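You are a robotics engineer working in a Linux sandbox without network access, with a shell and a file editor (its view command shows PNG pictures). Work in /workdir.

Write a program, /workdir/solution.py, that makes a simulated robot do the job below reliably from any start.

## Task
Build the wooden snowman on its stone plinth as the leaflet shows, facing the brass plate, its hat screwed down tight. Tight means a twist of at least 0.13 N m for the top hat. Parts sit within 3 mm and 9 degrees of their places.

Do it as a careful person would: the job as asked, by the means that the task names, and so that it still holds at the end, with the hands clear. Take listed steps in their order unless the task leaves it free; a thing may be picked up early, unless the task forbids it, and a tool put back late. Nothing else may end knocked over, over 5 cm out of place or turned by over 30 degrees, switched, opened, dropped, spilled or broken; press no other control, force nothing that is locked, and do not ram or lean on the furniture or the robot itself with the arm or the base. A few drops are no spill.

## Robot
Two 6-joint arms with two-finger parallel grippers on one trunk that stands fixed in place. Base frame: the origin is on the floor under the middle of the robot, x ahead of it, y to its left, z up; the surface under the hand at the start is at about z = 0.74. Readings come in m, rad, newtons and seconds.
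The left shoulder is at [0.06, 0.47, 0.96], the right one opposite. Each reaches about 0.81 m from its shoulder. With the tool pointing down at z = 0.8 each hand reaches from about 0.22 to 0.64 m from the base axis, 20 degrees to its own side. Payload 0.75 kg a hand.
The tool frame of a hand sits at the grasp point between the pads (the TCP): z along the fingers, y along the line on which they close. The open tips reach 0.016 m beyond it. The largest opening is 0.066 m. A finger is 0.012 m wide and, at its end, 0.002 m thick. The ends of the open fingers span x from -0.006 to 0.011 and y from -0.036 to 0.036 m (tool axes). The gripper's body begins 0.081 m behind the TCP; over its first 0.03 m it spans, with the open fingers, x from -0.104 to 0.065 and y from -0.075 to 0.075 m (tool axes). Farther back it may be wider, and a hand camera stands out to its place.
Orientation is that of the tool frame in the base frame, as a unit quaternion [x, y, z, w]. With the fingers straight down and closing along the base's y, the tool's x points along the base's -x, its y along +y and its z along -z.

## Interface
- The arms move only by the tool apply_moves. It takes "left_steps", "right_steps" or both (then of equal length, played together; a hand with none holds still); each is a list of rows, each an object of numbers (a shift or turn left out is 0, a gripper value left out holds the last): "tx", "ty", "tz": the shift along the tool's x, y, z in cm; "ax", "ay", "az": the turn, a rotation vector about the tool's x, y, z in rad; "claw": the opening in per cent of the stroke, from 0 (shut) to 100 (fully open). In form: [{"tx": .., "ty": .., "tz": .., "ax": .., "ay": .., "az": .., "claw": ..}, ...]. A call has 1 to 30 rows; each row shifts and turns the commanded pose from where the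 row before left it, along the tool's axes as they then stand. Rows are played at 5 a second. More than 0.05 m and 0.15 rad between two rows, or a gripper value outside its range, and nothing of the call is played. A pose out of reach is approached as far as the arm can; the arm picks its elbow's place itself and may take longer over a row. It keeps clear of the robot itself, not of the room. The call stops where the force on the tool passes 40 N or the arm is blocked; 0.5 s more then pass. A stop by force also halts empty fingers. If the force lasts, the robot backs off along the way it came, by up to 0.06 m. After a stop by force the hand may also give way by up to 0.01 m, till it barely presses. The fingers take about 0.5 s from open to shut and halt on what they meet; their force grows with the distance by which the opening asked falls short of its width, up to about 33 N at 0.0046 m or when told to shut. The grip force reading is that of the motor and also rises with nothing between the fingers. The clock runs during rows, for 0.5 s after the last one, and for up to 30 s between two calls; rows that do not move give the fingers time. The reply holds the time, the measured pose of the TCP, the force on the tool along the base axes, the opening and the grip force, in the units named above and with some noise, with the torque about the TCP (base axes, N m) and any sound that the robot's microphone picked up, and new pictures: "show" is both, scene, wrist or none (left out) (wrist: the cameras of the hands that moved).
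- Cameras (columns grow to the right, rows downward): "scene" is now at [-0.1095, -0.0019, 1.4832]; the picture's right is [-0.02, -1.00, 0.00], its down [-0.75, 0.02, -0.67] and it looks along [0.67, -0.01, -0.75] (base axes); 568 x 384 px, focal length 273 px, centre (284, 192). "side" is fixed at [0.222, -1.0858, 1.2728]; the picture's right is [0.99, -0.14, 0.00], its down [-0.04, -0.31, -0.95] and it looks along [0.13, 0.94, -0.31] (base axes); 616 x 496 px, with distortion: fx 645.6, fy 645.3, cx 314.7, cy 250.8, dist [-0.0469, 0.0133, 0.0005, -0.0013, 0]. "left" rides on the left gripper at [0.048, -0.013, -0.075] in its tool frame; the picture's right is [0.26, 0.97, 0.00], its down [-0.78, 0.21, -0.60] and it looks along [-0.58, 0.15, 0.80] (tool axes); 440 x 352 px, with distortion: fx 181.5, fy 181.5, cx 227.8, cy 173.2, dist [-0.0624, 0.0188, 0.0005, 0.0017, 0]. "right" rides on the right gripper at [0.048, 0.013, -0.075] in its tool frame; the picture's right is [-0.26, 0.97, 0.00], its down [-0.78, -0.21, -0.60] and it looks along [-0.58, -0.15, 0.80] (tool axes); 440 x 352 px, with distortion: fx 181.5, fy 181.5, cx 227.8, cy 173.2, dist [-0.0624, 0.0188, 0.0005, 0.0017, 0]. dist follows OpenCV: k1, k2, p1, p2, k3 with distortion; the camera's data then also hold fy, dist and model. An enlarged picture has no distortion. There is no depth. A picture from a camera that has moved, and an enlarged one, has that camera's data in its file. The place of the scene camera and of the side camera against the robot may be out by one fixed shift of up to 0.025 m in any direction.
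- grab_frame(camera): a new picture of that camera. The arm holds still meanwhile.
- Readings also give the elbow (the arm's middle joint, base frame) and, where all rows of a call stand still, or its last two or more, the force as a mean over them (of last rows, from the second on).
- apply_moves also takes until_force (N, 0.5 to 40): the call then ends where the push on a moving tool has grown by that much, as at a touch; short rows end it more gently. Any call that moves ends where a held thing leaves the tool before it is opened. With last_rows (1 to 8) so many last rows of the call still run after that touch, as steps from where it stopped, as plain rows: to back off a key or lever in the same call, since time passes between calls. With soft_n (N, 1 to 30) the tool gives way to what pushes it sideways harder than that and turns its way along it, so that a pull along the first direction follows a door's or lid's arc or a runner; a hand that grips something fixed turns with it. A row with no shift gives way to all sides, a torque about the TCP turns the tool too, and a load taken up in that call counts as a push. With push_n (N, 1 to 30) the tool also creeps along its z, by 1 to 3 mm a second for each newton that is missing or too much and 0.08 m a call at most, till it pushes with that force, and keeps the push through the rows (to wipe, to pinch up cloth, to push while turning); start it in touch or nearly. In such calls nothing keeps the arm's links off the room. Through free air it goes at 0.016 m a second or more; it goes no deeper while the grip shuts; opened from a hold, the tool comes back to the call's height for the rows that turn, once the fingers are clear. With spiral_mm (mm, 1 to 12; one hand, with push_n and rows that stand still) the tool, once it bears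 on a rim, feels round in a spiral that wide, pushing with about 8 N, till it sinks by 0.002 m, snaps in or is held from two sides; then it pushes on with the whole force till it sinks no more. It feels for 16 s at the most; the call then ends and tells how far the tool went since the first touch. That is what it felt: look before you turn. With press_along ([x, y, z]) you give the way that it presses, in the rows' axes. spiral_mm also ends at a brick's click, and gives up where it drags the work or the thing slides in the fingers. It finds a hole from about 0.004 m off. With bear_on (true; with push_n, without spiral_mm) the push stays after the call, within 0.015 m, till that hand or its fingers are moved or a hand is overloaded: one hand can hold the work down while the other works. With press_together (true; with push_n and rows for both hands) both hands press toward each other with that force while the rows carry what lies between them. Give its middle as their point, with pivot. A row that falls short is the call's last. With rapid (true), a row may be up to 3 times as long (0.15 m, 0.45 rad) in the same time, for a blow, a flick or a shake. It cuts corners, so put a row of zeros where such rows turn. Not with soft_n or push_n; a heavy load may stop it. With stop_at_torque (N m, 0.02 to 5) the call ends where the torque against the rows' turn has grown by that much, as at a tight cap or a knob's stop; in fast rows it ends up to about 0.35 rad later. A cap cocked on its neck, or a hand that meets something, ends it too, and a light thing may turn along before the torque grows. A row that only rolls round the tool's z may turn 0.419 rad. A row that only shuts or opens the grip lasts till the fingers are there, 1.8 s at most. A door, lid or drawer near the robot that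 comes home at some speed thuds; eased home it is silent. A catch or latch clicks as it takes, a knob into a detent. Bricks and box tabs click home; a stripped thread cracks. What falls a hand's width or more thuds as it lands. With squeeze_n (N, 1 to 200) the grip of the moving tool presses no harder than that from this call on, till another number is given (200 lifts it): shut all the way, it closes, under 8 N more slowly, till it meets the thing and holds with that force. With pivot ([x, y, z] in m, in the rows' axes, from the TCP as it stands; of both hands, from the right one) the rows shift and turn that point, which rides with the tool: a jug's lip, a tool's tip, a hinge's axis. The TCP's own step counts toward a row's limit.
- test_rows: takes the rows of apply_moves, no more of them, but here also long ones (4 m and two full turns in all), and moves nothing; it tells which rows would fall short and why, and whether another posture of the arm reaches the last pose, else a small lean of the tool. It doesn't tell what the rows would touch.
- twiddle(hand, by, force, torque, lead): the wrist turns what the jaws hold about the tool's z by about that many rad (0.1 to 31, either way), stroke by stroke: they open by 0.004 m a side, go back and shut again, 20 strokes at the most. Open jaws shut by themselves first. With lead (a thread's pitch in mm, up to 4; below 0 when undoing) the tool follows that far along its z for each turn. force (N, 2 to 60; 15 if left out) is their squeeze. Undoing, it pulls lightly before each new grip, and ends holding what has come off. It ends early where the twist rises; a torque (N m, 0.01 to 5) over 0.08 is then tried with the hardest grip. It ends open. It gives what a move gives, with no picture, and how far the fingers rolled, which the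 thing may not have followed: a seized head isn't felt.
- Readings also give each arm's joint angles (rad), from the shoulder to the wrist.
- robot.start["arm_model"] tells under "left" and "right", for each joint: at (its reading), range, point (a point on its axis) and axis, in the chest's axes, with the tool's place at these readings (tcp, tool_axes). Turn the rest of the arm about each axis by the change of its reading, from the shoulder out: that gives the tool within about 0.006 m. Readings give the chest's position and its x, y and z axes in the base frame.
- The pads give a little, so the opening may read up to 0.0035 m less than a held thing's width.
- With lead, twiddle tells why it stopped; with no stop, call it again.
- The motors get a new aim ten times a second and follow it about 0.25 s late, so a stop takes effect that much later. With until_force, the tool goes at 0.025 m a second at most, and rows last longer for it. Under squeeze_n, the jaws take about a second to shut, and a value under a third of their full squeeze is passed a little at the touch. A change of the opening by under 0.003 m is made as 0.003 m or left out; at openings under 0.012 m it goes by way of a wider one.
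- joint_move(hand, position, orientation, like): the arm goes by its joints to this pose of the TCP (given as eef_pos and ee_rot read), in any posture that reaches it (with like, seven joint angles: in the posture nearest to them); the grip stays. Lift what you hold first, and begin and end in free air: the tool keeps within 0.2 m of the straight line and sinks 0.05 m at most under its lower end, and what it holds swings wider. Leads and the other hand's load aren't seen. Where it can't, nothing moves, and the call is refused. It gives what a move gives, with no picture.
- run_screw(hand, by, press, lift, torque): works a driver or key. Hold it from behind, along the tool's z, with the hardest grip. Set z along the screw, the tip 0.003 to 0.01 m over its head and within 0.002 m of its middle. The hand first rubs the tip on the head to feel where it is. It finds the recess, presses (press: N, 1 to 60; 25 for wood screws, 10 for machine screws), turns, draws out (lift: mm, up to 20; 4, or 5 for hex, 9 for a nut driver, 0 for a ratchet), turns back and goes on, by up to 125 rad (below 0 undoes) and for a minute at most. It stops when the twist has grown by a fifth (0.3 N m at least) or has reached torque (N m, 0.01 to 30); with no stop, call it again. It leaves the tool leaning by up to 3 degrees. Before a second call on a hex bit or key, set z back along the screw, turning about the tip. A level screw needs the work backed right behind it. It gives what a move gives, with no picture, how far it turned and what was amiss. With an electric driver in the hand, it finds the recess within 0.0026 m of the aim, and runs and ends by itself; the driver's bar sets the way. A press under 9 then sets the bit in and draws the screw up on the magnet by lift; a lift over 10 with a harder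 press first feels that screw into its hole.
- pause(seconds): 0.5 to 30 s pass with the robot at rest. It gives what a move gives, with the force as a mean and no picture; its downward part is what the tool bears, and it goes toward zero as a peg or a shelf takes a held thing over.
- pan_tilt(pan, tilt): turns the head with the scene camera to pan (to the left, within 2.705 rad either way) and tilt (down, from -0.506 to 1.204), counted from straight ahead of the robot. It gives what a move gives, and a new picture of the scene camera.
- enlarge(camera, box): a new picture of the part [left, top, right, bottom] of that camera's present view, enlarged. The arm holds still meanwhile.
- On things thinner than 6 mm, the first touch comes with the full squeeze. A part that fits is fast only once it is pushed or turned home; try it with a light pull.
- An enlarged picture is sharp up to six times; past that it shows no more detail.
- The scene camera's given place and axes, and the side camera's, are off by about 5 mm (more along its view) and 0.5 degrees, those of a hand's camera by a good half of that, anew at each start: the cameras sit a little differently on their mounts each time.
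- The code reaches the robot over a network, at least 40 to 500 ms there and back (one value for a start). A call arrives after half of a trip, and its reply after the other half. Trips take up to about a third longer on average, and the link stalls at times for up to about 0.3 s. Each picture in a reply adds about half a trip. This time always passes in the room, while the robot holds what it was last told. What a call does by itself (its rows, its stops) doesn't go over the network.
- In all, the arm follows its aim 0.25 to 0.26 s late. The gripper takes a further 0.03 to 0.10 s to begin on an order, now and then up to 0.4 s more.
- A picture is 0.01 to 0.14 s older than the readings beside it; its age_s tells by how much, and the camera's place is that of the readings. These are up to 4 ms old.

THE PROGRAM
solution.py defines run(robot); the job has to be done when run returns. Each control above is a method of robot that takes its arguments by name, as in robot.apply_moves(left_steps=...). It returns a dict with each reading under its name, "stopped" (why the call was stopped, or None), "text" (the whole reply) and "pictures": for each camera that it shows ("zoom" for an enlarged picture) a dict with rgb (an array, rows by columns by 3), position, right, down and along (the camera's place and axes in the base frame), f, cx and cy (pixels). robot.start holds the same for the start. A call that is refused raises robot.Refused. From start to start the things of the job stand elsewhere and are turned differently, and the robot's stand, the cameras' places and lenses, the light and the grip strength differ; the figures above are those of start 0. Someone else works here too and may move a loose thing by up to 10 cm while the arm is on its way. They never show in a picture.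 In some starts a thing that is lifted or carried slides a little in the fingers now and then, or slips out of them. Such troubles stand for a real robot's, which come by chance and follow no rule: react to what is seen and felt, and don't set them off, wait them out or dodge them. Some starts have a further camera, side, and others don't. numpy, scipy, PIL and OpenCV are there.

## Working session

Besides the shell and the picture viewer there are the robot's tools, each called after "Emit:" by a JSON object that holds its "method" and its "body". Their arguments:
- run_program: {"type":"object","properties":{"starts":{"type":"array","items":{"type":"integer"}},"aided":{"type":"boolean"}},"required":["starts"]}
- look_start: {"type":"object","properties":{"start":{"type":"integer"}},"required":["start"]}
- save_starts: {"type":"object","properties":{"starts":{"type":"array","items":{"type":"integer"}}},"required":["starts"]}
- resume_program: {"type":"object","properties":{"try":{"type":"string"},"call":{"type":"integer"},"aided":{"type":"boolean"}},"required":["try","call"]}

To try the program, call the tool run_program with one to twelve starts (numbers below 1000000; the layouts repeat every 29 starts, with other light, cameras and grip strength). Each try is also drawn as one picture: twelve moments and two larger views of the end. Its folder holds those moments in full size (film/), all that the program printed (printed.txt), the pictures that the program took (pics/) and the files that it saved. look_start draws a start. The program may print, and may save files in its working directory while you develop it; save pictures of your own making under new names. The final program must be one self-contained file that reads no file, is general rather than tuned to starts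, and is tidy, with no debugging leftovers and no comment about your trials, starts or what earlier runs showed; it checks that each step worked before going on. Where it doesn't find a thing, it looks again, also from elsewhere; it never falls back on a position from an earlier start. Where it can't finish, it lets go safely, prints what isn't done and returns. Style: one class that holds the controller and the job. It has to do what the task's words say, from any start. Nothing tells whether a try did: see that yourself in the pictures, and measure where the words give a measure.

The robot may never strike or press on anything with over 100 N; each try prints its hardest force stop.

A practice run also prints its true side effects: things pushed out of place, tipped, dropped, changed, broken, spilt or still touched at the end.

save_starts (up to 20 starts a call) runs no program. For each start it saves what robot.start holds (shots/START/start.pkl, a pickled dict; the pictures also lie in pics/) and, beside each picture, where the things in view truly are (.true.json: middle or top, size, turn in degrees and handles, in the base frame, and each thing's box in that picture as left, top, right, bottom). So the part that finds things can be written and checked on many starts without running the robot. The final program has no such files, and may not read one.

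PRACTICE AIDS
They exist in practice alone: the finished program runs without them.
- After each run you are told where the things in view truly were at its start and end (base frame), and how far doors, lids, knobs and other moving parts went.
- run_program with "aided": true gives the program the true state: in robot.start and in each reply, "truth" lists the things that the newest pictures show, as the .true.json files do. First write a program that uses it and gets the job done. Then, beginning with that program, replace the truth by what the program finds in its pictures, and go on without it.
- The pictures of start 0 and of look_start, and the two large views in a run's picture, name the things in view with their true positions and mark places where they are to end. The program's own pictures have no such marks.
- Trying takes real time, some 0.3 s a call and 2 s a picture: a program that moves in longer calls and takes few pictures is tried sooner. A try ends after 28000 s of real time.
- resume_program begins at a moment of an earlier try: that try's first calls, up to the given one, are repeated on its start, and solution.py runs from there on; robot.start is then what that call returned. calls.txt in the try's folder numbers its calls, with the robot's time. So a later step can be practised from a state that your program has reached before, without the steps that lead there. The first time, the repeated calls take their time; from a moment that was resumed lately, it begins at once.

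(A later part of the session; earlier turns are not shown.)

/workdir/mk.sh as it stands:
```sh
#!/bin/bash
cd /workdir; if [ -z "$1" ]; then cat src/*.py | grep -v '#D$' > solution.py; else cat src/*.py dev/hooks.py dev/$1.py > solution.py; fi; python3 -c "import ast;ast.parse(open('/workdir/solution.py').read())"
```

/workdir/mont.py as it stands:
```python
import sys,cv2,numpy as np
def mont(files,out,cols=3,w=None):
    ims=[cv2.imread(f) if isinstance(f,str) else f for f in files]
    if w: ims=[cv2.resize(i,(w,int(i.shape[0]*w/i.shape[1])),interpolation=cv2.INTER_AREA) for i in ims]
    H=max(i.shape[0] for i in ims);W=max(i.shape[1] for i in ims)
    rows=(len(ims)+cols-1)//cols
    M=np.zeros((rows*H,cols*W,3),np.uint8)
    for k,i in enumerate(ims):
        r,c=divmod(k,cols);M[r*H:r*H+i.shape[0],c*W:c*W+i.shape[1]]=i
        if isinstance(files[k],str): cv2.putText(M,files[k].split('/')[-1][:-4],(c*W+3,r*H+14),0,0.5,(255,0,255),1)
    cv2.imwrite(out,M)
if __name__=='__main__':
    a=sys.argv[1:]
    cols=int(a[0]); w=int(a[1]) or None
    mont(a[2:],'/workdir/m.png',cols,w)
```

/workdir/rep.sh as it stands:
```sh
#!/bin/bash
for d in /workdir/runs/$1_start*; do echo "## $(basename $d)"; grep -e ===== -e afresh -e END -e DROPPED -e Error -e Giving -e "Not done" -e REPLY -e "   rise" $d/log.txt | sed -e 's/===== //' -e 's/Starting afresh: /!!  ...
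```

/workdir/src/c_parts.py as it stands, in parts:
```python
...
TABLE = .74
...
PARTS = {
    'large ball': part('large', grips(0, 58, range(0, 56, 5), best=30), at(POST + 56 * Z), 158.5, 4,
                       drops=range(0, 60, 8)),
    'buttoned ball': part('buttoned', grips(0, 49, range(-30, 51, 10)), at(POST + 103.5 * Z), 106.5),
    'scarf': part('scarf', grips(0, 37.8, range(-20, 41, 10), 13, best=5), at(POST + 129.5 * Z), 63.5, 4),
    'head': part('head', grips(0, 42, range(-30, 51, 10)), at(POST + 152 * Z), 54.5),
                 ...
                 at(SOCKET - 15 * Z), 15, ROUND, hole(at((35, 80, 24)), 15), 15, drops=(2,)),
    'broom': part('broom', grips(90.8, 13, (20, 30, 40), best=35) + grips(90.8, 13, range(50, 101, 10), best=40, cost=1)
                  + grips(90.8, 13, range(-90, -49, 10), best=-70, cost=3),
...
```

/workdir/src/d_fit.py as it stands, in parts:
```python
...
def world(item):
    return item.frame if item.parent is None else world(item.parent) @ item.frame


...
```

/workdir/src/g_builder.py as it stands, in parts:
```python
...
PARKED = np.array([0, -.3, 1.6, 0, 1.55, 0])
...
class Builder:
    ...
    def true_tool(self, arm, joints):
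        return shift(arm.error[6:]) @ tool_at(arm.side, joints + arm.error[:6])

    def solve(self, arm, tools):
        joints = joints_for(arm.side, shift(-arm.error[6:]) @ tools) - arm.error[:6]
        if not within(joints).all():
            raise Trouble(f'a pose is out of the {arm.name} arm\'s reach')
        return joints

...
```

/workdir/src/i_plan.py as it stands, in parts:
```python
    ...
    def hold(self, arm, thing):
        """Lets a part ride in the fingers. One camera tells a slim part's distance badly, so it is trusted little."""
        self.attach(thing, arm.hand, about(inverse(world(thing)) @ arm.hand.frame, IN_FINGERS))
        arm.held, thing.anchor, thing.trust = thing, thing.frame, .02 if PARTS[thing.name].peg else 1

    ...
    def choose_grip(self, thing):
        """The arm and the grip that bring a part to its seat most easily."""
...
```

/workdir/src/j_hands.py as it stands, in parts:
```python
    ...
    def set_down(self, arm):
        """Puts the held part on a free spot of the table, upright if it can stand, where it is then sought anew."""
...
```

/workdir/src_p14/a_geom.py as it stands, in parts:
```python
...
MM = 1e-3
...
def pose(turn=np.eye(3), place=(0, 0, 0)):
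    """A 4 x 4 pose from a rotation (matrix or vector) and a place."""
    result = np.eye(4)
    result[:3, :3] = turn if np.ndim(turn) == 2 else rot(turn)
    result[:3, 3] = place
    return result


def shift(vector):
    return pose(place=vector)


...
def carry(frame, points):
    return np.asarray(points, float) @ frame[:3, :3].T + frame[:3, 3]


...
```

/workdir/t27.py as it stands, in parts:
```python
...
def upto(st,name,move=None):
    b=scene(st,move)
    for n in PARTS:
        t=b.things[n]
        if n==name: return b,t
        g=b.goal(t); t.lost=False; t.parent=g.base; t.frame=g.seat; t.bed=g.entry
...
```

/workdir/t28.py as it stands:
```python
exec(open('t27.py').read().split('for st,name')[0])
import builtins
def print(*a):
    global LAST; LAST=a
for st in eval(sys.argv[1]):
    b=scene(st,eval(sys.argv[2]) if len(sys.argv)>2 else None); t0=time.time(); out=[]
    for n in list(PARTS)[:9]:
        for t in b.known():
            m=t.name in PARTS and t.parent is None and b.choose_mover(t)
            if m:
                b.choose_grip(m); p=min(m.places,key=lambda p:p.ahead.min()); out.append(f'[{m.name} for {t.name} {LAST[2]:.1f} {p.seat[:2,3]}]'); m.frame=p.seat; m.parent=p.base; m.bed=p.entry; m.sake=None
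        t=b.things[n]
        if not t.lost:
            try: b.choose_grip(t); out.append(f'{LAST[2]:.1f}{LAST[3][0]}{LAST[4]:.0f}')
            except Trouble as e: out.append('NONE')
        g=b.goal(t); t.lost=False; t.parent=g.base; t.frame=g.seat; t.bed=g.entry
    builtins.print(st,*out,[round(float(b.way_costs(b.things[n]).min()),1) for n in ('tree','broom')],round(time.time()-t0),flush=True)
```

```bash
cd /workdir && sed -i 's/range(50, 101, 10), best=40, cost=1)/range(50, 101, 10), best=40, cost=1.5)/' src/c_parts.py && cat t27.py | head -30; cat dev/lay.py | head -30; (timeout 560 python3 t28.py "range(0,20,2)" > o1.txt 2>&1 & timeout 560 python3 t28.py "range(1,20,2)" > o2.txt 2>&1; wait; cat o1.txt o2.txt)
```

```text
__name__='x'; exec(open('t26.py').read()); del print
def upto(st,name,move=None):
    b=scene(st,move)
    for n in PARTS:
        t=b.things[n]
        if n==name: return b,t
        g=b.goal(t); t.lost=False; t.parent=g.base; t.frame=g.seat; t.bed=g.entry
for st,name in ((1,'broom'),(13,'broom'),(7,'hat')):
    b,t=upto(st,name); holds=PARTS[name].grips; solids=b.solids(but=t); g=b.goal(t)
    print(st,name,world(t)[:3,3],b.seat(g)[:3,3],heading(b.things['plinth'].frame)/DEG)
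    for arm in b.arms:
        run=world(t)[:3,2]*(t.bed+HOVER)
        print(arm.name,'take ',grip_costs(arm.side,holds,world(t),run,solids)[0].min(1))
        print(arm.name,'leave',b.leave_costs(arm,holds,g,solids)[0].min(1))
        print(arm.name,'reach',np.array([strain(arm.side,b.seat(g)@h.tools).min() for h in holds]))
import json,glob
NAMES={'large snowball':'large ball','buttoned snowball':'buttoned ball','scarf ring':'scarf','snowman head':'head','top hat':'hat','stone plinth':'plinth','trimmings block':'block','leaflet':'leaflet'}
def frames_from_truth(things):
    F={}
    for t in things:
        n=NAMES.get(t['name'])
        if n:
            c=np.array(t['centre']); c[2]=TABLE+{'large ball':.026,'buttoned ball':.0215,'scarf':.0045,'head':.018}.get(n,0)
            F[n]=pose(Z*t['yaw']*DEG,c)
    return F
def layout(st):
    F=frames_from_truth([t for f in glob.glob(f'/workdir/shots/{st}/pics/*.true.json') for t in json.load(open(f))['things']])
    return F
ALLN={'large snowball':'large','buttoned snowball':'buttoned','scarf ring':'scarf','snowman head':'head','top hat':'hat','stone plinth':'plinth','trimmings block':'block','earmuff band':'earmuffs','carrot nose':'nose','mitten arm':'arm','toy broom':'broom','tall fir tree':'tree'}
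0 2.6l50 0.6l40 1.3l10 0.1l20 3.8r80 6.8r30 0.0r30 2.1r40 0.7l20 [6.9, 0.2] 34
2 2.6l50 0.5l30 0.8l10 0.0l20 4.3r90 0.4r30 0.3l30 2.3r50 0.6l15 [0.3, 1.1] 33
4 3.3r55 5.6l20 3.7r40 1.4l40 4.4r90 0.0r20 1.8r60 1.5r30 1.4r25 [0.2, 0.2] 36
6 2.6l50 0.6l30 0.6l0 0.1l20 4.2r90 0.2r10 1.1l30 1.9r40 0.4l5 [0.2, 1.1] 35
8 4.2l35 0.6l40 1.6l20 0.2l30 2.7r80 0.1r20 6.0r30 1.6r20 1.0l25 [0.2, 0.4] 30
10 3.1l50 0.5l30 0.6l0 0.0l10 4.2r90 0.0r20 1.1l30 1.8r30 0.5l10 [0.3, 2.9] 37
12 2.6l50 0.5l30 0.5l0 0.4l20 4.6l90 6.9r20 0.8r30 6.9r20 0.4l5 [2.6, 0.3] 40
14 2.6l50 0.5l30 1.1l10 0.3l20 4.9l90 0.1r20 7.0l30 1.8r30 0.7l15 [1.1, 1.0] 31
16 2.8l55 1.2l40 1.3l10 0.1l20 4.9r80 7.6r20 0.0r20 2.4r30 0.7l15 [0.4, 0.2] 34
18 2.7l50 6.8l40 2.2l20 0.3l30 2.3r70 0.0r20 6.4r40 1.3r20 1.1l25 [0.2, 0.4] 31
1 4.4r30 1.0r30 7.0l0 5.1l10 4.1r90 0.0r20 2.7r60 1.5r30 3.5r40 [0.2, 6.9] 39
3 2.6l50 0.6l30 0.8l0 0.0l20 4.2r90 0.0r20 1.4l30 2.5r20 0.9l20 [0.3, 5.5] 35
5 2.6l50 0.5l30 0.9l10 1.5l20 9.9r90 0.4r30 0.3l30 2.7r50 0.5l5 [0.3, 0.6] 28
7 2.6l50 0.6l30 1.3l10 2.5l20 2.8r80 0.2r20 5.7r30 2.1r50 6.5l40 [0.2, 2.6] 26
9 2.6l50 0.5l30 0.6l0 0.0l10 5.1r80 0.2r30 0.4l30 2.4r50 0.9l20 [0.2, 0.7] 27
11 2.7l50 0.6l30 1.6l20 0.4l30 4.2r90 0.1r20 [broom for hat 9.3 [ 0.04 -0.03]] 1.4l40 2.3r50 3.4r35 [0.2, 2.4] 46
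13 3.5l55 1.2l40 2.9l30 0.9l40 3.4r80 0.0r30 1.7r60 1.5r30 2.9l35 [0.2, 6.0] 29
15 2.6l50 1.0l40 1.6l20 4.4l50 4.4r90 0.1r20 0.9l30 1.8r40 3.7r40 [0.2, 3.5] 19
17 2.6l50 0.7l30 1.4l20 0.3l30 4.1r80 6.7r30 0.0r30 2.8r60 0.8l20 [1.6, 0.2] 29
19 2.6l50 0.5l30 0.8l10 0.2l20 4.6r90 0.2r30 0.4l30 2.1r50 0.5l10 [0.2, 1.4] 37
```

```bash
cd /workdir && cat > t40.py <<'EOF'
exec(open('t27.py').read().split('for st,name')[0])
import builtins
P=builtins.print
def print(*a): pass
class Dry(Off):
    def play(s,arm,path): arm.joints=path[-1]; arm.hand.frame=s.true_tool(arm,arm.joints); return np.zeros(6,int)
    def claw(s,arm,w,squeeze=0):
        if arm.held: P('     lets go at', world(arm.held)[:3,3], 'axis', world(arm.held)[:3,2], 'lowest', (carry(world(arm.held),arm.held.skin)[:,2].min()-TABLE)/MM)
        arm.width=w
    def look(s,*a,**k): pass
    def park(s,arm): arm.joints=PARKED; arm.hand.frame=s.true_tool(arm,arm.joints)
for name in PARTS:
    b,t=upto(3,name); b.__class__=Dry
    for a in b.arms: b.park(a)
    arm,grip=b.choose_grip(t); arm.width=grip.width
    b.play(arm,[b.solve(arm,shift(Z*.03)@world(t)@grip.tool)]); t.frame=shift(Z*.03)@world(t); t.parent=None; b.hold(arm,t)
    if name=='large ball': t.frame=t.frame@pose((.5,.3,0))
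    P(name); t0=time.time()
    try: b.set_down(arm)
    except Trouble as e: P('   !!',e)
    P('     ',round(time.time()-t0,1))
EOF
timeout 500 python3 t40.py
```

```text
large ball
     lets go at [ 0.44 -0.02  0.77] axis [0.37 0.1  0.92] lowest 1.0000000000000009
      0.2
buttoned ball
     lets go at [0.44 0.28 0.76] axis [-0. -0.  1.] lowest 1.0000000000000009
      0.2
scarf
     lets go at [0.42 0.28 0.75] axis [0. 0. 1.] lowest 1.5000000000000568
      0.1
head
     lets go at [0.44 0.28 0.76] axis [0. 0. 1.] lowest 1.0000000000000009
      0.2
nose
     lets go at [ 0.29 -0.28  0.75] axis [-0.26 -0.97  0.  ] lowest 3.6000000000000476
      0.3
left arm
     lets go at [ 0.21 -0.29  0.74] axis [ 0.84 -0.22  0.5 ] lowest 0.9999999999997788
      0.3
right arm
     lets go at [0.34 0.3  0.74] axis [ 0.64 -0.64  0.42] lowest 1.0000000000000009
      1.1
earmuffs
     lets go at [ 0.24 -0.3   0.77] axis [-0. -0.  1.] lowest 0.9999999999998899
      0.1
hat
     lets go at [0.44 0.28 0.74] axis [ 0. -0.  1.] lowest 1.0000000000000009
      0.1
tree
     lets go at [ 0.19 -0.26  0.75] axis [ 0.84 -0.48  0.26] lowest 1.0000000000000009
      0.2
broom
     lets go at [0.33 0.23 0.75] axis [0.97 0.26 0.  ] lowest 1.3962043063536766
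      0.3
```

```bash
cd /workdir && ./mk.sh full
```

```text
(no output)
```

Emit:
{"method": "run_program", "body": {"starts": [30,40,43,34]}}

```text
start 30: the program ran to its end; ended at 1234 s after 772 calls; force stops 0; side effects: none; picture: runs/039_start30/film.png
truly, at the start (base frame, m): stone plinth middle [0.416, -0.114, 0.834], turned -176.0 degrees; large snowball middle [0.333, 0.01, 0.766], turned 178.0 degrees; buttoned snowball middle [0.365, 0.085, 0.762], turned -81.0 degrees; snowman head middle [0.329, 0.209, 0.758], turned 9.0 degrees; scarf ring middle [0.399, 0.188, 0.744], turned 123.0 degrees; earmuff band middle [0.446, -0.31, 0.783], turned -81.0 degrees; carrot nose middle [0.312, -0.297, 0.788], turned -81.0 degrees; mitten arm middle [0.39, -0.284, 0.784], turned -81.0 degrees; mitten arm middle [0.401, -0.353, 0.784], turned -81.0 degrees; toy broom middle [0.492, -0.268, 0.806], turned -81.0 degrees; tall fir tree middle [0.505, -0.336, 0.798], turned -81.0 degrees; top hat middle [0.496, 0.06, 0.756], turned 51.0 degrees; trimmings block middle [0.42, -0.315, 0.771], turned -81.0 degrees; big white pom-pom middle [0.53, -0.657, 0.778], turned -90.0 degrees
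truly, at the end (base frame, m): stone plinth middle [0.419, -0.119, 0.834], turned -180.0 degrees; large snowball middle [0.419, -0.133, 0.798], turned -89.0 degrees; buttoned snowball middle [0.419, -0.133, 0.845], turned 179.0 degrees; snowman head middle [0.419, -0.133, 0.894], turned 180.0 degrees; scarf ring middle [0.419, -0.133, 0.871], turned 0.0 degrees; earmuff band middle [0.419, -0.133, 0.9], turned 179.0 degrees; carrot nose middle [0.419, -0.102, 0.899], turned -178.0 degrees; mitten arm middle [0.457, -0.133, 0.866], turned 177.0 degrees; mitten arm middle [0.38, -0.132, 0.866], turned 174.0 degrees; toy broom middle [0.488, -0.086, 0.814], turned 157.0 degrees; tall fir tree middle [0.35, -0.086, 0.806], turned -32.0 degrees; top hat middle [0.419, -0.133, 0.932], turned -43.0 degrees; trimmings block middle [0.417, -0.315, 0.771], turned -81.0 degrees; big white pom-pom middle [0.53, -0.657, 0.778], turned -90.0 degrees

start 40: the program ran to its end; ended at 1848 s after 1291 calls; force stops 0; side effects: none; picture: runs/039_start40/film.png
truly, at the start (base frame, m): stone plinth middle [0.429, 0.042, 0.834], turned -96.0 degrees; large snowball middle [0.445, 0.217, 0.766], turned 98.0 degrees; buttoned snowball middle [0.353, 0.224, 0.762], turned 76.0 degrees; snowman head middle [0.586, 0.227, 0.758], turned -113.0 degrees; scarf ring middle [0.464, 0.317, 0.744], turned -92.0 degrees; earmuff band middle [0.447, -0.157, 0.783], turned -81.0 degrees; carrot nose middle [0.312, -0.144, 0.788], turned -80.0 degrees; mitten arm middle [0.391, -0.131, 0.784], turned -81.0 degrees; mitten arm middle [0.402, -0.2, 0.784], turned -81.0 degrees; toy broom middle [0.492, -0.115, 0.806], turned -80.0 degrees; tall fir tree middle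 [0.506, -0.183, 0.798], turned -81.0 degrees; top hat middle [0.553, -0.013, 0.756], turned -111.0 degrees; trimmings block middle [0.421, -0.161, 0.771], turned -81.0 degrees
truly, at the end (base frame, m): stone plinth middle [0.429, 0.042, 0.834], turned -96.0 degrees; large snowball middle [0.442, 0.041, 0.798], turned 85.0 degrees; buttoned snowball middle [0.443, 0.04, 0.845], turned -94.0 degrees; snowman head middle [0.443, 0.04, 0.894], turned -95.0 degrees; scarf ring middle [0.443, 0.04, 0.871], turned -5.0 degrees; earmuff band middle [0.442, 0.04, 0.9], turned -97.0 degrees; carrot nose middle [0.41, 0.043, 0.899], turned -98.0 degrees; mitten arm middle [0.446, 0.079, 0.866], turned -119.0 degrees; mitten arm middle [0.439, 0.002, 0.866], turned -69.0 degrees; toy broom middle [0.419, 0.115, 0.778], turned -76.0 degrees; tall fir tree middle [0.505, -0.183, 0.798], turned -81.0 degrees; top hat middle [0.443, 0.04, 0.932], turned -106.0 degrees; big white pom-pom middle [0.58, -0.507, 0.778], turned -90.0 degrees; big green pom-pom middle [0.58, -0.573, 0.778], turned -90.0 degrees

start 43: the program ran to its end; ended at 1996 s after 1234 calls; force stops 0; side effects: none; picture: runs/039_start43/film.png
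truly, at the start (base frame, m): stone plinth middle [0.397, 0.069, 0.834], turned -177.0 degrees; large snowball middle [0.378, 0.252, 0.766], turned 24.0 degrees; buttoned snowball middle [0.425, 0.37, 0.762], turned 93.0 degrees; snowman head middle [0.564, 0.226, 0.758], turned 110.0 degrees; scarf ring middle [0.464, 0.297, 0.744], turned 58.0 degrees; earmuff band middle [0.354, -0.105, 0.783], turned -95.0 degrees; carrot nose middle [0.227, -0.058, 0.788], turned -95.0 degrees; mitten arm middle [0.306, -0.065, 0.784], turned -95.0 degrees; mitten arm middle [0.3, -0.135, 0.784], turned -95.0 degrees; toy broom middle [0.409, -0.075, 0.806], turned -95.0 degrees; tall fir tree middle [0.405, -0.144, 0.798], turned -95.0 degrees; top hat middle [0.545, 0.315, 0.756], turned 83.0 degrees; trimmings block middle [0.328, -0.102, 0.771], turned -95.0 degrees; leaflet middle [0.709, 0.18, 0.873], turned -90.0 degrees
truly, at the end (base frame, m): stone plinth middle [0.397, 0.069, 0.834], turned -177.0 degrees; large snowball middle [0.398, 0.055, 0.798], turned 92.0 degrees; buttoned snowball middle [0.399, 0.056, 0.845], turned -177.0 degrees; snowman head middle [0.398, 0.055, 0.894], turned -179.0 degrees; scarf ring middle [0.399, 0.056, 0.871], turned -87.0 degrees; earmuff band middle [0.399, 0.055, 0.9], turned 2.0 degrees; carrot nose middle [0.398, 0.087, 0.899], turned 175.0 degrees; mitten arm middle [0.437, 0.057, 0.866], turned -180.0 degrees; mitten arm middle [0.36, 0.054, 0.866], turned -171.0 degrees; toy broom middle [0.463, 0.106, 0.814], turned -179.0 degrees; tall fir tree middle [0.328, 0.099, 0.806], turned -55.0 degrees; top hat middle [0.398, 0.055, 0.932], turned 61.0 degrees; big white pom-pom middle [0.53, -0.457, 0.778], turned -90.0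 degrees; big green pom-pom middle [0.53, -0.523, 0.778], turned -90.0 degrees; big red pom-pom middle [0.595, -0.457, 0.778], turned -90.0 degrees; big white pom-pom middle [0.595, -0.523, 0.778], turned -90.0 degrees

start 34: the program ran to its end; ended at 1715 s after 1120 calls; force stops 0; side effects: none; picture: runs/039_start34/film.png
truly, at the start (base frame, m): stone plinth middle [0.387, 0.125, 0.834], turned -82.0 degrees; large snowball middle [0.417, 0.283, 0.766], turned 93.0 degrees; buttoned snowball middle [0.265, 0.359, 0.762], turned -91.0 degrees; snowman head middle [0.532, 0.084, 0.758], turned 82.0 degrees; scarf ring middle [0.278, 0.287, 0.744], turned 105.0 degrees; earmuff band middle [0.363, -0.113, 0.783], turned -86.0 degrees; carrot nose middle [0.23, -0.088, 0.788], turned -86.0 degrees; mitten arm middle [0.309, -0.082, 0.784], turned -86.0 degrees; mitten arm middle [0.314, -0.152, 0.784], turned -86.0 degrees; toy broom middle [0.412, -0.075, 0.806], turned -86.0 degrees; tall fir tree middle [0.419, -0.144, 0.798], turned -86.0 degrees; top hat middle [0.58, 0.381, 0.756], turned -91.0 degrees; trimmings block middle [0.337, -0.115, 0.771], turned -86.0 degrees
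truly, at the end (base frame, m): stone plinth middle [0.408, 0.12, 0.834], turned -107.0 degrees; large snowball middle [0.422, 0.116, 0.798], turned -108.0 degrees; buttoned snowball middle [0.421, 0.116, 0.845], turned -108.0 degrees; snowman head middle [0.422, 0.116, 0.894], turned -109.0 degrees; scarf ring middle [0.421, 0.116, 0.871], turned -108.0 degrees; earmuff band middle [0.421, 0.116, 0.9], turned -110.0 degrees; carrot nose middle [0.39, 0.127, 0.898], turned -114.0 degrees; mitten arm middle [0.433, 0.153, 0.866], turned -104.0 degrees; mitten arm middle [0.41, 0.079, 0.866], turned -84.0 degrees; toy broom middle [0.396, 0.195, 0.814], turned 179.0 degrees; tall fir tree middle [0.356, 0.065, 0.806], turned -18.0 degrees; top hat middle [0.422, 0.116, 0.932], turned -175.0 degrees; big white pom-pom middle [0.53, -0.457, 0.778], turned -90.0 degrees; big green pom-pom middle [0.53, -0.523, 0.778], turned -90.0 degrees; big red pom-pom middle [0.595, -0.457, 0.778], turned -90.0 degrees; big white pom-pom middle [0.595, -0.523, 0.778], turned -90.0 degrees
```

```bash
cd /workdir && ./rep.sh 039; tail -n 3 runs/039_start*/log.txt
```

```text
## 039_start30
large@c buttoned@c scarf@c 
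   MEND []
head@c nose@c left@c right@c earmuffs@c hat@c 
   MEND []
      rise 0.21512066537464353
broom@c tree@c 
   END 1075.3975145816803 772 [] True
   pokes missed: 2
## 039_start34
large@c 
   MEND []
   MEND []
   MEND []
   !! the large ball does not go in.
   MEND []
   MEND []
   MEND []
   !! the large ball does not go in.
   !! the large ball is not where it was.
   MEND []
   MEND []
buttoned@c scarf@c head@c nose@c left@c right@c earmuffs@c hat@c 
   !! the plinth is not where it was.
   MEND []
     REPLY 791 apply_moves time: 1178.0
   !! the left arm was stopped: stopped in row 14 (left hand): the held thing left the tool; the commanded pose is now the measured one.
      rise 0.4139898538801658
broom@c tree@c 
   MEND [-2.09]
   MEND [-2.09 -1.  ]
   MEND [-2.09 -1.   -1.06]
   END 1605.4144654273987 1120 [] True
   pokes missed: 12
## 039_start40
large@c buttoned@c scarf@c head@c nose@c 
   MEND []
   MEND []
   !! the head is not where it was.
   MEND []
   MEND []
   !! the nose is not where it was.
   !! the nose is not where it was.
   !! the nose is not where it was.
left@c right@c earmuffs@c hat@c 
      rise 0.3917308175039291
broom@c 
   MEND [-0.65]
   MEND [-0.65 -0.75]
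   MEND [-0.65 -0.75 -0.82]
   MEND [-0.65 -0.75 -0.82 -1.17]
   MEND [-0.65 -0.75 -0.82 -1.17 -2.6 ]
   MEND [-0.65 -0.75 -0.82 -1.17 -2.6  -1.43]
   MEND [-0.65 -0.75 -0.82 -1.17 -2.6  -1.43 -0.75]
   MEND [-0.65 -0.75 -0.82 -1.17 -2.6  -1.43 -0.75 -0.8 ]
   MEND [-0.65 -0.75 -0.82 -1.17 -2.6  -1.43 -0.75 -0.8  -0.57]
   MEND [-0.65 -0.75 -0.82 -1.17 -2.6  -1.43 -0.75 -0.8  -0.57 -0.83]
   MEND [-0.65 -0.75 -0.82 -1.17 -2.6  -1.43 -0.75 -0.8  -0.57 -0.83 -0.69]
   MEND [-0.65 -0.75 -0.82 -1.17 -2.6  -1.43 -0.75 -0.8  -0.57 -0.83 -0.69 -0.78]
   !! the broom does not go in.
   MEND [0.41]
   MEND [0.41 0.74]
   MEND [0.41 0.74 1.24]
   MEND [0.41 0.74 1.24 2.36]
   MEND [0.41 0.74 1.24 2.36 2.65]
   MEND [0.41 0.74 1.24 2.36 2.65 3.28]
   !! the broom is not where it was.
   !! the broom is not where it was.
   !! the broom is not where it was.
   !! the broom is not where it was.
   !! the broom is not where it was.
   !! the broom lies otherwise than it did.
   !! the broom lies otherwise than it did.
   Giving up: the broom lies otherwise than it did.
   Not done: the left arm is not at its place; the right arm is not at its place; the tree is not at its place; the broom is not at its place.
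   END 1647.0031023025513 1291 ['left arm', 'right arm', 'tree', 'broom'] True
   pokes missed: 22
## 039_start43
large@c 
   !! the large ball is not where it was.
   MEND []
   MEND []
   MEND []
   !! the large ball does not go in.
   MEND []
   MEND []
   MEND []
   !! the large ball does not go in.
   !! the large ball is not where it was.
   MEND []
   MEND []
   MEND []
   !! the large ball does not go in.
   !! the large ball is not where it was.
buttoned@c scarf@c head@c nose@c 
   !! the nose is not where it was.
   MEND []
   MEND []
   MEND []
   MEND []
   MEND []
   MEND []
left@c right@c earmuffs@c 
   MEND []
   MEND []
hat@c 
      rise 0.3657956514420405
tree@c broom@c 
   END 1712.74219083786 1234 [] True
   pokes missed: 17
==> runs/039_start30/log.txt <==
MISFIT tree [-0.11  0.16 -0.   -0.04 -0.17  0.9 ]
MISFIT broom [-0.94 -2.04 -0.    0.12 -0.19  0.46]
END 1075.3975145816803 772 [] True

==> runs/039_start34/log.txt <==
MISFIT tree [ 0.03 -0.21  0.    0.11  0.2   1.08]
MISFIT broom [ 0.2  -0.38  0.    0.04 -0.25  0.36]
END 1605.4144654273987 1120 [] True

==> runs/039_start40/log.txt <==
MISFIT tree [ -0.45   0.34  -0.   176.75  89.23  -7.28]
MISFIT broom [ -8.63   3.7   -0.    -0.54  -0.09 -16.64]
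END 1647.0031023025513 1291 ['left arm', 'right arm', 'tree', 'broom'] True

==> runs/039_start43/log.txt <==
MISFIT tree [-0.13  0.12 -0.   -0.08 -0.03  1.  ]
MISFIT broom [-1.28  0.33 -0.    0.04 -0.06  0.26]
END 1712.74219083786 1234 [] True
```

```bash
cd /workdir && cat lg.sh; grep -v -e '^   joints' runs/039_start34/log.txt | sed -n '1,150p' | cut -c1-170
```

```text
#!/bin/bash
# lg.sh run [tail]: the log without fit lines
d=$(ls -d /workdir/runs/$1* | tail -1); grep -v -e '^  \[' -e 'joints off' $d/log.txt | cut -c1-${3:-170} | tail -${2:-60}
seek block [0.83, 0.52, 0.86, 0.46, 0.39, 0.38, 0.28, 0.37, 0.37, 0.31, 0.35, 0.21]
seek leaflet [0.88, 0.76, 0.87, 0.75, 0.74, 0.5, 0.4, 0.72, 0.52, 0.31, 0.39, 0.36]
seek plinth [0.5, 0.93]
seek large ball [1.0]
seek buttoned ball [0.93]
seek scarf [0.95]
seek head [0.94]
seek hat [0.99]
  [1 c14] fing:102/1.00 [0. 0. 0. 0. 0. 0.]
  [2 c15] fing:99/0.99 [0. 0. 0. 0. 0. 0.]
  [3 c18] block:109/1.00 plinth:149/0.97 button:56/0.89 scarf:36/1.00 head:17/0.71 leftar:34/0.82 righta:27/0.85 earmuf:28/0.96 broom:35/0.94 [0. 0. 0. 0. 0. 0.]
  [4 c21] plinth:154/0.90 largeb:39/1.00 earmuf:15/0.67 hat:40/0.97 broom:38/0.79 [-1.19 -0.98 -0.44  3.82 13.93 -5.09]
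  [5 c26] block:156/0.99 plinth:161/0.95 nose:12/1.00 leftar:10/1.00 righta:18/0.67 earmuf:33/0.76 tree:20/1.00 broom:28/1.00 [-0.16 -0.53 -0.03 -1.94  3.39  0.76]
  [6 c29] block:175/0.98 head:36/0.86 nose:9/0.22 leftar:20/0.80 righta:23/0.91 earmuf:33/0.64 tree:23/0.87 broom:40/0.95 [ 5.03 -1.7  -4.89  1.22  9.32 10.85]
offset [-0.01  0.02  0.  ] [array([ 0.  ,  0.  , -0.01, -0.04, -0.  ,  0.02, -0.01,  0.01, -0.  ]), array([ 0.03,  0.01, -0.  , -0.1 ,  0.01, -0.02, -0.  ,  0.02,  0.  ])
===== large ball c 29 t 
  [7 c34] plinth:93/0.98 largeb:64/0.97 button:72/0.89 scarf:38/0.92 hat:43/0.98 [ 0.62 -0.25  0.39 -1.02  0.45  1.87]
  [8 c35] plinth:54/0.78 largeb:132/1.00 [ 0.12 -0.1   0.14  0.32 -0.62  0.26]
inspect large ball [ 0.    0.    3.31 -0.09 -0.77  0.  ] 1.096420423356183
PLAN large ball 2.5825091882263767 left 50.00000000000001 0.058
  [9 c39] plinth:111/0.70 largeb:72/0.90 button:27/1.00 scarf:47/0.87 head:12/0.58 broom:22/0.77 [-0.03 -0.03 -0.01  0.11  0.05  0.37]
approach [-0.44  0.27 -0.01  1.23  0.96 -0.19]
  [10 c41] plinth:77/0.77 largeb:84/0.93 scarf:40/1.00 head:9/0.56 broom:26/0.81 [ 0.32  0.09 -0.17 -0.44 -0.55  0.05]
  [11 c43] plinth:59/0.71 largeb:87/0.92 scarf:45/0.98 broom:21/0.81 [ 0.04  0.02 -0.02  0.02  0.24  0.4 ]
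take off 1 [ 0.17 -0.12 -0.1 ] [ 0.2  -0.74  0.9 ]
width 0.0564 0.058
      refind large ball 68.7 69.0 [-7.27  3.6  -0.05 -0.13 -0.02] False
  [12 c46] plinth:44/0.98 largeb:140/0.96 broom:59/0.80 [ 0.03 -0.02 -0.   -0.01  0.01  0.09]
in hand [-7.37  3.76  0.03  0.27 -0.92 -0.18] 0.0564
PLACE 0 6 3.108615109968285
  [13 c48] block:108/0.95 plinth:55/1.00 largeb:88/0.90 righta:18/0.67 tree:13/0.69 broom:19/0.84 [-0.04 -0.04  0.02 -0.07  0.19 -0.22]
  [14 c50] block:91/0.97 plinth:94/0.88 largeb:88/0.99 tree:9/0.67 broom:9/0.89 [ 0.07 -0.14  0.07 -1.16  0.18  0.16]
  [15 c52] block:172/0.98 plinth:68/0.91 largeb:128/0.96 nose:13/0.54 tree:12/0.67 broom:19/0.95 [ 0.02  0.01 -0.01  0.27  0.02 -0.1 ]
steer 162.5 [  0.09   0.03   0.08  -0.02  -0.7  162.57] [0. 0.] -81.3
  [16 c54] block:191/0.99 plinth:27/0.93 largeb:139/0.99 nose:16/0.62 tree:12/0.83 broom:14/1.00 [-0.01 -0.06 -0.01 -0.37  0.2   0.14]
steer 147.0 [ -0.13  -0.05  -0.36  -0.38  -0.93 148.43] [0. 0.] -81.3
  [17 c56] block:188/0.98 plinth:27/0.89 largeb:139/0.97 nose:15/0.67 tree:11/0.73 broom:16/1.00 [-0.01  0.01 -0.05  0.03  0.06  0.18]
steer 146.0 [ -0.13   0.26  -0.18  -1.    -1.02 147.6 ] [0. 0.] -81.3
  [18 c58] block:190/0.98 plinth:24/0.83 largeb:135/0.97 nose:17/0.65 tree:9/0.67 broom:15/1.00 [ 0.01  0.02 -0.01  0.08  0.03  0.05]
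steer 145.5 [  0.02  -0.11  -0.09  -0.49  -0.95 146.45] [0. 0.] -81.3
  [19 c60] block:190/0.98 plinth:26/0.81 largeb:138/0.99 nose:16/0.56 tree:9/0.78 broom:14/1.00 [ 0.02  0.01  0.01 -0.05 -0.01  0.06]
steer 145.0 [  0.1    0.04   0.03  -0.06  -0.9  145.21] [0. 0.] -81.3
  [20 c62] block:191/0.99 plinth:24/0.96 largeb:140/0.99 nose:16/0.62 broom:14/1.00 [ 0.    0.   -0.01 -0.04 -0.05  0.  ]
steer 142.4 [  0.05  -0.08  -0.29  -0.03  -0.69 144.04] [0. 0.] -81.3
  [21 c64] block:188/0.99 plinth:25/0.88 largeb:142/0.98 nose:14/0.64 tree:11/0.82 broom:14/1.00 [ 0.02 -0.01  0.   -0.19 -0.03  0.03]
steer 141.2 [ -0.05  -0.03  -0.26   0.02  -0.82 143.86] [0. 0.] -81.4
  [22 c66] block:163/0.99 plinth:93/0.98 largeb:124/0.95 nose:11/0.64 tree:16/0.69 broom:23/0.91 [ 0.    0.    0.   -0.13 -0.01 -0.01]
MEND []
  [23 c68] block:165/0.98 plinth:69/0.96 largeb:125/0.95 nose:13/0.69 tree:14/0.57 broom:20/0.95 [ 0.01  0.03 -0.02  0.33 -0.07  0.06]
steer 162.5 [  0.23  -0.21  -0.12   0.28  -0.05 163.16] [0. 0.] -81.3
  [24 c70] block:193/0.97 plinth:28/0.93 largeb:134/0.99 nose:14/0.57 tree:9/0.78 broom:14/1.00 [-0.   -0.01  0.02 -0.11  0.02 -0.04]
steer 147.0 [  0.03  -0.1    0.01   0.15  -0.8  148.37] [0. 0.] -81.3
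  [25 c72] block:194/0.98 plinth:26/0.92 largeb:137/0.99 nose:17/0.59 tree:12/0.75 broom:18/1.00 [-0.01  0.   -0.01 -0.02  0.08  0.02]
steer 145.6 [ -0.01  -0.12  -0.16  -0.57  -0.74 146.78] [0. 0.] -81.3
  [26 c74] block:192/0.99 plinth:25/0.88 largeb:134/0.99 nose:16/0.50 tree:13/0.69 broom:18/1.00 [-0.01 -0.01 -0.01 -0.11  0.1  -0.09]
steer 144.0 [ -0.19   0.16  -0.17  -0.75  -0.73 145.51] [0. 0.] -81.4
  [27 c76] block:192/0.98 plinth:23/0.87 largeb:136/0.98 nose:15/0.60 tree:10/0.70 broom:14/1.00 [-0.01  0.02 -0.    0.07  0.03  0.02]
steer 142.7 [ -0.07  -0.03  -0.15  -0.41  -0.73 143.93] [0. 0.] -81.4
  [28 c78] block:194/0.98 plinth:24/0.83 largeb:135/0.99 nose:17/0.53 tree:10/0.70 broom:15/1.00 [ 0.02  0.01  0.01  0.02 -0.11  0.01]
steer 141.1 [ -0.18   0.14  -0.01  -0.21  -0.82 143.77] [0. 0.] -81.4
  [29 c80] block:172/0.99 plinth:91/0.97 largeb:124/0.98 nose:13/0.54 tree:14/0.64 broom:22/0.86 [ 0.01  0.01 -0.01  0.03 -0.07  0.02]
MEND []
  [30 c82] block:171/0.98 plinth:59/0.93 largeb:126/0.96 nose:14/0.64 tree:16/0.50 broom:20/0.95 [-0.02 -0.02  0.02 -0.21  0.   -0.07]
steer 162.5 [ -0.07  -0.14  -0.26   0.12   0.84 163.26] [0.43 1.01] -81.4
  [31 c84] block:189/0.99 plinth:24/0.88 largeb:136/1.00 nose:15/0.53 tree:13/0.62 broom:18/1.00 [-0.03 -0.01 -0.02  0.17  0.12 -0.06]
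steer 147.0 [ -0.24   0.17   0.11  -0.01  -1.5  148.56] [0.43 1.01] -81.4
  [32 c86] block:184/0.98 plinth:23/1.00 largeb:135/1.00 nose:17/0.59 tree:11/0.73 broom:16/1.00 [ 0.01  0.   -0.01 -0.01 -0.02 -0.02]
steer 146.0 [ -0.11  -0.14  -0.01   0.02  -1.26 147.73] [0.43 1.01] -81.4
  [33 c88] block:196/0.98 plinth:24/0.92 largeb:136/0.99 nose:14/0.57 tree:11/0.73 broom:16/1.00 [ 0.02  0.01  0.02 -0.04 -0.09  0.09]
steer 145.5 [ -0.06  -0.21  -0.18  -0.2   -1.31 145.98] [0.43 1.01] -81.4
  [34 c90] block:189/0.99 plinth:24/0.75 largeb:136/0.97 nose:15/0.60 tree:14/0.64 broom:18/1.00 [-0.02  0.   -0.01 -0.01  0.07 -0.04]
steer 145.0 [ -0.27   0.04  -0.12  -1.07  -1.08 145.08] [0.43 1.01] -81.4
  [35 c92] block:188/0.98 plinth:24/0.79 largeb:134/0.98 nose:16/0.56 tree:18/0.61 broom:20/1.00 [ 0.02  0.02  0.01  0.04 -0.04  0.06]
steer 145.0 [ -0.35   0.08  -0.18  -1.19  -1.02 145.19] [0.43 1.01] -81.4
  [36 c94] block:196/0.99 plinth:24/0.92 largeb:136/0.96 nose:15/0.53 tree:11/0.64 broom:16/1.00 [ 0.01 -0.   -0.01 -0.04 -0.05  0.  ]
steer 145.0 [  0.54  -0.05   0.1   -0.17  -0.87 145.76] [0.43 1.01] -81.4
  [37 c96] block:171/0.99 plinth:23/0.96 largeb:134/0.98 nose:17/0.47 tree:11/0.73 broom:18/1.00 [-0.01  0.03 -0.01  0.23  0.06  0.08]
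steer 143.0 [ -0.18  -0.22   0.12   0.48  -1.55 143.72] [0.43 1.01] -81.4
  [38 c98] block:171/0.99 plinth:23/0.96 largeb:136/0.98 nose:16/0.50 tree:12/0.67 broom:18/1.00 [-0.04 -0.02  0.01 -0.28  0.09 -0.24]
steer 140.9 [ -0.26  -0.16   0.18   0.57  -1.42 143.72] [0.43 1.01] -81.4
  [39 c100] block:175/0.98 plinth:81/0.96 largeb:124/0.92 nose:11/0.55 tree:15/0.67 broom:25/0.84 [ 0.01  0.01  0.01 -0.02 -0.06 -0.  ]
MEND []
Starting afresh: the large ball does not go in.

  [40 c103] plinth:71/0.75 largeb:89/0.88 [-0.01  0.04  0.02  0.15  0.07  0.06]
  [41 c117] block:284/0.98 leafle:226/0.90 plinth:412/0.95 button:93/0.94 scarf:57/0.93 head:51/0.96 hat:66/0.98 [-0.07 -0.01  0.06  0.37  0.52 -0.41]
seek large ball [0.99]
  [42 c120] plinth:111/0.71 largeb:66/1.00 button:40/0.88 scarf:39/1.00 hat:43/0.95 [-0.07 -0.01  0.06  0.37  0.52 -0.41]
  [43 c121] largeb:132/1.00 [ 0.13  0.09 -0.12 -2.09  1.13 -0.29]
inspect large ball [ 0.    0.    4.33  0.62 -0.25  0.  ] 1.1667368658026183
PLAN large ball 2.5825091882263926 left 50.00000000000001 0.058
  [44 c125] plinth:88/0.75 largeb:67/0.94 head:19/0.63 [-0.06 -0.02 -0.    0.03  0.01  0.38]
approach [-0.01 -0.14  0.3   0.9   0.44 -0.81]
  [45 c127] plinth:62/0.76 largeb:83/0.83 head:12/0.58 [-0.12  0.11 -0.31 -1.34 -0.47  0.97]
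  [46 c129] plinth:38/0.97 largeb:90/0.78 [-0.03  0.11  0.12 -0.01  0.29 -0.57]
  [47 c131] plinth:37/0.97 largeb:90/0.82 [-0.05  0.01  0.1   0.19  0.28 -0.03]
take off 2 [-0.2   0.1  -0.26] [-0.43  0.65 -0.41]
width 0.0564 0.058
      refind large ball 47.3 47.4 [-9.41  5.14 -0.04 -0.09 -0.  ] False
  [48 c134] largeb:143/0.89 [ 0.03 -0.02  0.07  0.04 -0.07 -0.02]
in hand [-9.42  5.23  0.08 -0.35 -0.27  0.44] 0.0564
PLACE 0 6 3.2823737527810306
  [49 c136] block:101/0.96 plinth:69/0.97 largeb:92/0.93 tree:12/0.75 broom:21/0.86 [0. 0. 0. 0. 0. 0.]
  [50 c138] block:91/0.98 plinth:99/0.88 largeb:89/0.94 [ 0.42 -0.05  0.08 -0.46 -0.83  1.42]
  [51 c140] block:161/0.98 plinth:84/0.95 largeb:128/0.98 nose:12/0.75 tree:9/0.67 broom:15/1.00 [ 0.03  0.01  0.03 -0.06  0.07 -0.3 ]
steer 162.5 [  0.15  -0.17  -0.29   0.69  -0.12 161.58] [0. 0.] -81.3
  [52 c142] block:165/0.99 plinth:30/0.93 largeb:140/0.99 nose:10/0.70 broom:10/1.00 [-0.03  0.01 -0.03 -0.36  0.09  0.1 ]
steer 147.0 [ -0.3    0.12  -0.17  -0.54  -2.15 148.86] [0. 0.] -81.3
  [53 c144] block:169/0.99 plinth:27/1.00 largeb:137/0.99 [-0.01  0.   -0.01 -0.01  0.14 -0.04]
steer 146.0 [ -0.21  -0.04  -0.01  -0.62  -2.04 147.02] [0. 0.] -81.3
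  [54 c146] block:164/0.98 plinth:23/0.96 largeb:139/0.97 broom:12/1.00 [ 0.01 -0.01 -0.02 -0.11  0.   -0.05]
steer 145.5 [  0.74  -0.41  -0.15  -1.28  -1.49 146.41] [0. 0.] -81.3
  [55 c148] block:172/0.99 plinth:23/0.91 largeb:139/0.98 nose:13/0.62 broom:11/1.00 [ 0.02  0.01 -0.01  0.04 -0.08  0.03]
steer 145.0 [  0.62  -0.22   0.01  -1.13  -0.9  144.77] [0. 0.] -81.3
  [56 c150] block:170/0.98 plinth:23/0.83 largeb:139/0.96 nose:12/0.67 tree:9/0.67 broom:13/1.00 [0.01 0.02 0.01 0.04 0.03 0.06]
steer 145.0 [  0.25  -0.15  -0.13  -1.71  -0.77 143.96] [0. 0.] -81.4
  [57 c152] block:175/1.00 plinth:23/0.87 largeb:140/0.98 nose:12/0.67 tree:11/0.82 broom:15/1.00 [-0.01 -0.01 -0.01 -0.16  0.05 -0.11]
steer 145.0 [  0.1    0.17  -0.27  -1.44  -0.73 144.19] [0. 0.] -81.4
  [58 c154] block:182/0.98 plinth:22/0.91 largeb:138/0.96 nose:13/0.69 tree:9/0.67 broom:14/1.00 [ 0.    0.02 -0.01  0.09 -0.01 -0.01]
steer 141.4 [ -0.24  -0.18  -0.01  -0.59  -1.47 143.17] [0. 0.] -81.4
  [59 c156] block:183/0.99 plinth:24/0.88 largeb:137/0.97 nose:11/0.64 tree:9/0.67 broom:14/1.00 [ 0.01  0.01 -0.01 -0.03 -0.02  0.07]
steer 140.4 [ -0.18  -0.21   0.02  -0.75  -1.59 142.56] [0. 0.] -81.4
      refind large ball 66.6 70.4 [ 1.47 -0.98  0.02  0.04  0.11] False
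  [60 c158] block:157/0.99 plinth:96/0.97 largeb:124/0.98 nose:12/0.58 tree:16/0.56 broom:22/0.91 [ 0.01  0.01  0.   -0.04 -0.    0.07]
MEND []
  [61 c160] block:168/0.99 plinth:60/0.98 largeb:124/0.97 nose:14/0.57 tree:17/0.71 broom:24/0.92 [-0.02 -0.01  0.02  0.16 -0.   -0.  ]
steer 162.5 [  0.28   0.05   0.04  -0.41   0.31 162.  ] [0. 0.] -81.3
  [62 c162] block:169/0.98 plinth:23/0.83 largeb:139/0.97 nose:13/0.54 tree:13/0.62 broom:19/1.00 [ 0.01 -0.02 -0.    0.05 -0.08 -0.01]
steer 147.0 [  0.06  -0.4    0.13  -0.06   0.18 147.84] [0. 0.] -81.3
  [63 c164] block:167/0.99 plinth:23/0.96 largeb:137/0.98 nose:17/0.53 tree:17/0.53 broom:19/1.00 [-0.01  0.    0.01 -0.09 -0.02 -0.11]
steer 145.0 [ -0.04  -0.12   0.03   0.53  -0.21 146.15] [0. 0.] -81.3
  [64 c166] block:175/0.98 plinth:25/0.92 largeb:139/0.98 nose:17/0.59 tree:13/0.54 broom:19/1.00 [-0.02 -0.   -0.01 -0.04  0.11 -0.07]
steer 143.4 [ -0.21  -0.09   0.13   0.23  -0.31 143.98] [0. 0.] -81.3
  [65 c168] block:180/0.97 plinth:21/0.90 largeb:141/0.99 nose:16/0.50 tree:11/0.82 broom:17/1.00 [-0.   -0.    0.01 -0.1   0.05 -0.02]
steer 141.2 [ -0.04  -0.28   0.15   0.26  -0.69 143.25] [0. 0.] -81.3
  [66 c170] block:173/0.98 plinth:90/0.96 largeb:125/0.92 nose:11/0.55 tree:17/0.59 broom:25/0.84 [-0.01 -0.01 -0.01 -0.09 -0.01 -0.1 ]
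MEND []
  [67 c172] block:171/0.99 plinth:52/0.98 largeb:132/0.96 nose:13/0.54 tree:17/0.65 broom:22/0.91 [-0.01  0.06  0.01  0.57  0.02  0.12]
steer 162.5 [  0.33  -0.22  -0.02   0.76   0.4  162.09] [0.44 1.01] -81.3
  [68 c174] block:154/0.98 plinth:21/0.86 largeb:136/0.96 nose:16/0.56 tree:16/0.62 broom:25/0.92 [-0.   -0.04 -0.   -0.2  -0.02 -0.01]
steer 147.0 [ -0.34  -0.03   0.04  -1.12  -0.41 148.74] [0.44 1.01] -81.3
  [69 c176] block:158/0.99 plinth:25/0.88 largeb:138/0.96 nose:17/0.59 tree:20/0.50 broom:22/1.00 [-0.    0.    0.01 -0.05 -0.01 -0.1 ]
steer 146.0 [ -0.21  -0.15  -0.16  -0.44  -0.36 147.63] [0.44 1.01] -81.3
  [70 c178] block:166/0.99 plinth:22/0.91 largeb:139/0.97 nose:14/0.57 tree:17/0.53 broom:16/1.00 [ 0.02 -0.01  0.01 -0.13 -0.13 -0.06]
steer 144.8 [  0.1    0.     0.08   0.26  -0.36 145.49] [0.44 1.01] -81.3
  [71 c180] block:170/0.99 plinth:21/0.86 largeb:138/0.98 nose:16/0.56 tree:16/0.50 broom:20/1.00 [-0.01 -0.   -0.   -0.06  0.05 -0.05]
steer 142.7 [ -0.07   0.08   0.38   0.18  -0.4  143.99] [0.44 1.01] -81.3
  [72 c182] block:170/0.98 plinth:21/1.00 largeb:139/0.96 nose:16/0.62 tree:17/0.59 broom:21/1.00 [-0.01  0.   -0.01 -0.03  0.02 -0.07]
steer 141.2 [ -0.32  -0.13   0.09   0.18  -0.5  143.87] [0.44 1.01] -81.3
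  [73 c184] block:172/0.98 plinth:91/0.96 largeb:122/0.92 nose:12/0.58 tree:19/0.68 broom:28/0.68 [-0.01  0.02  0.01  0.11  0.06 -0.04]
```

```bash
cd /workdir && python3 mont.py 2 880 runs/039_start34/ov/{011,012,015,021}.jpg
```

```text
(no output)
```

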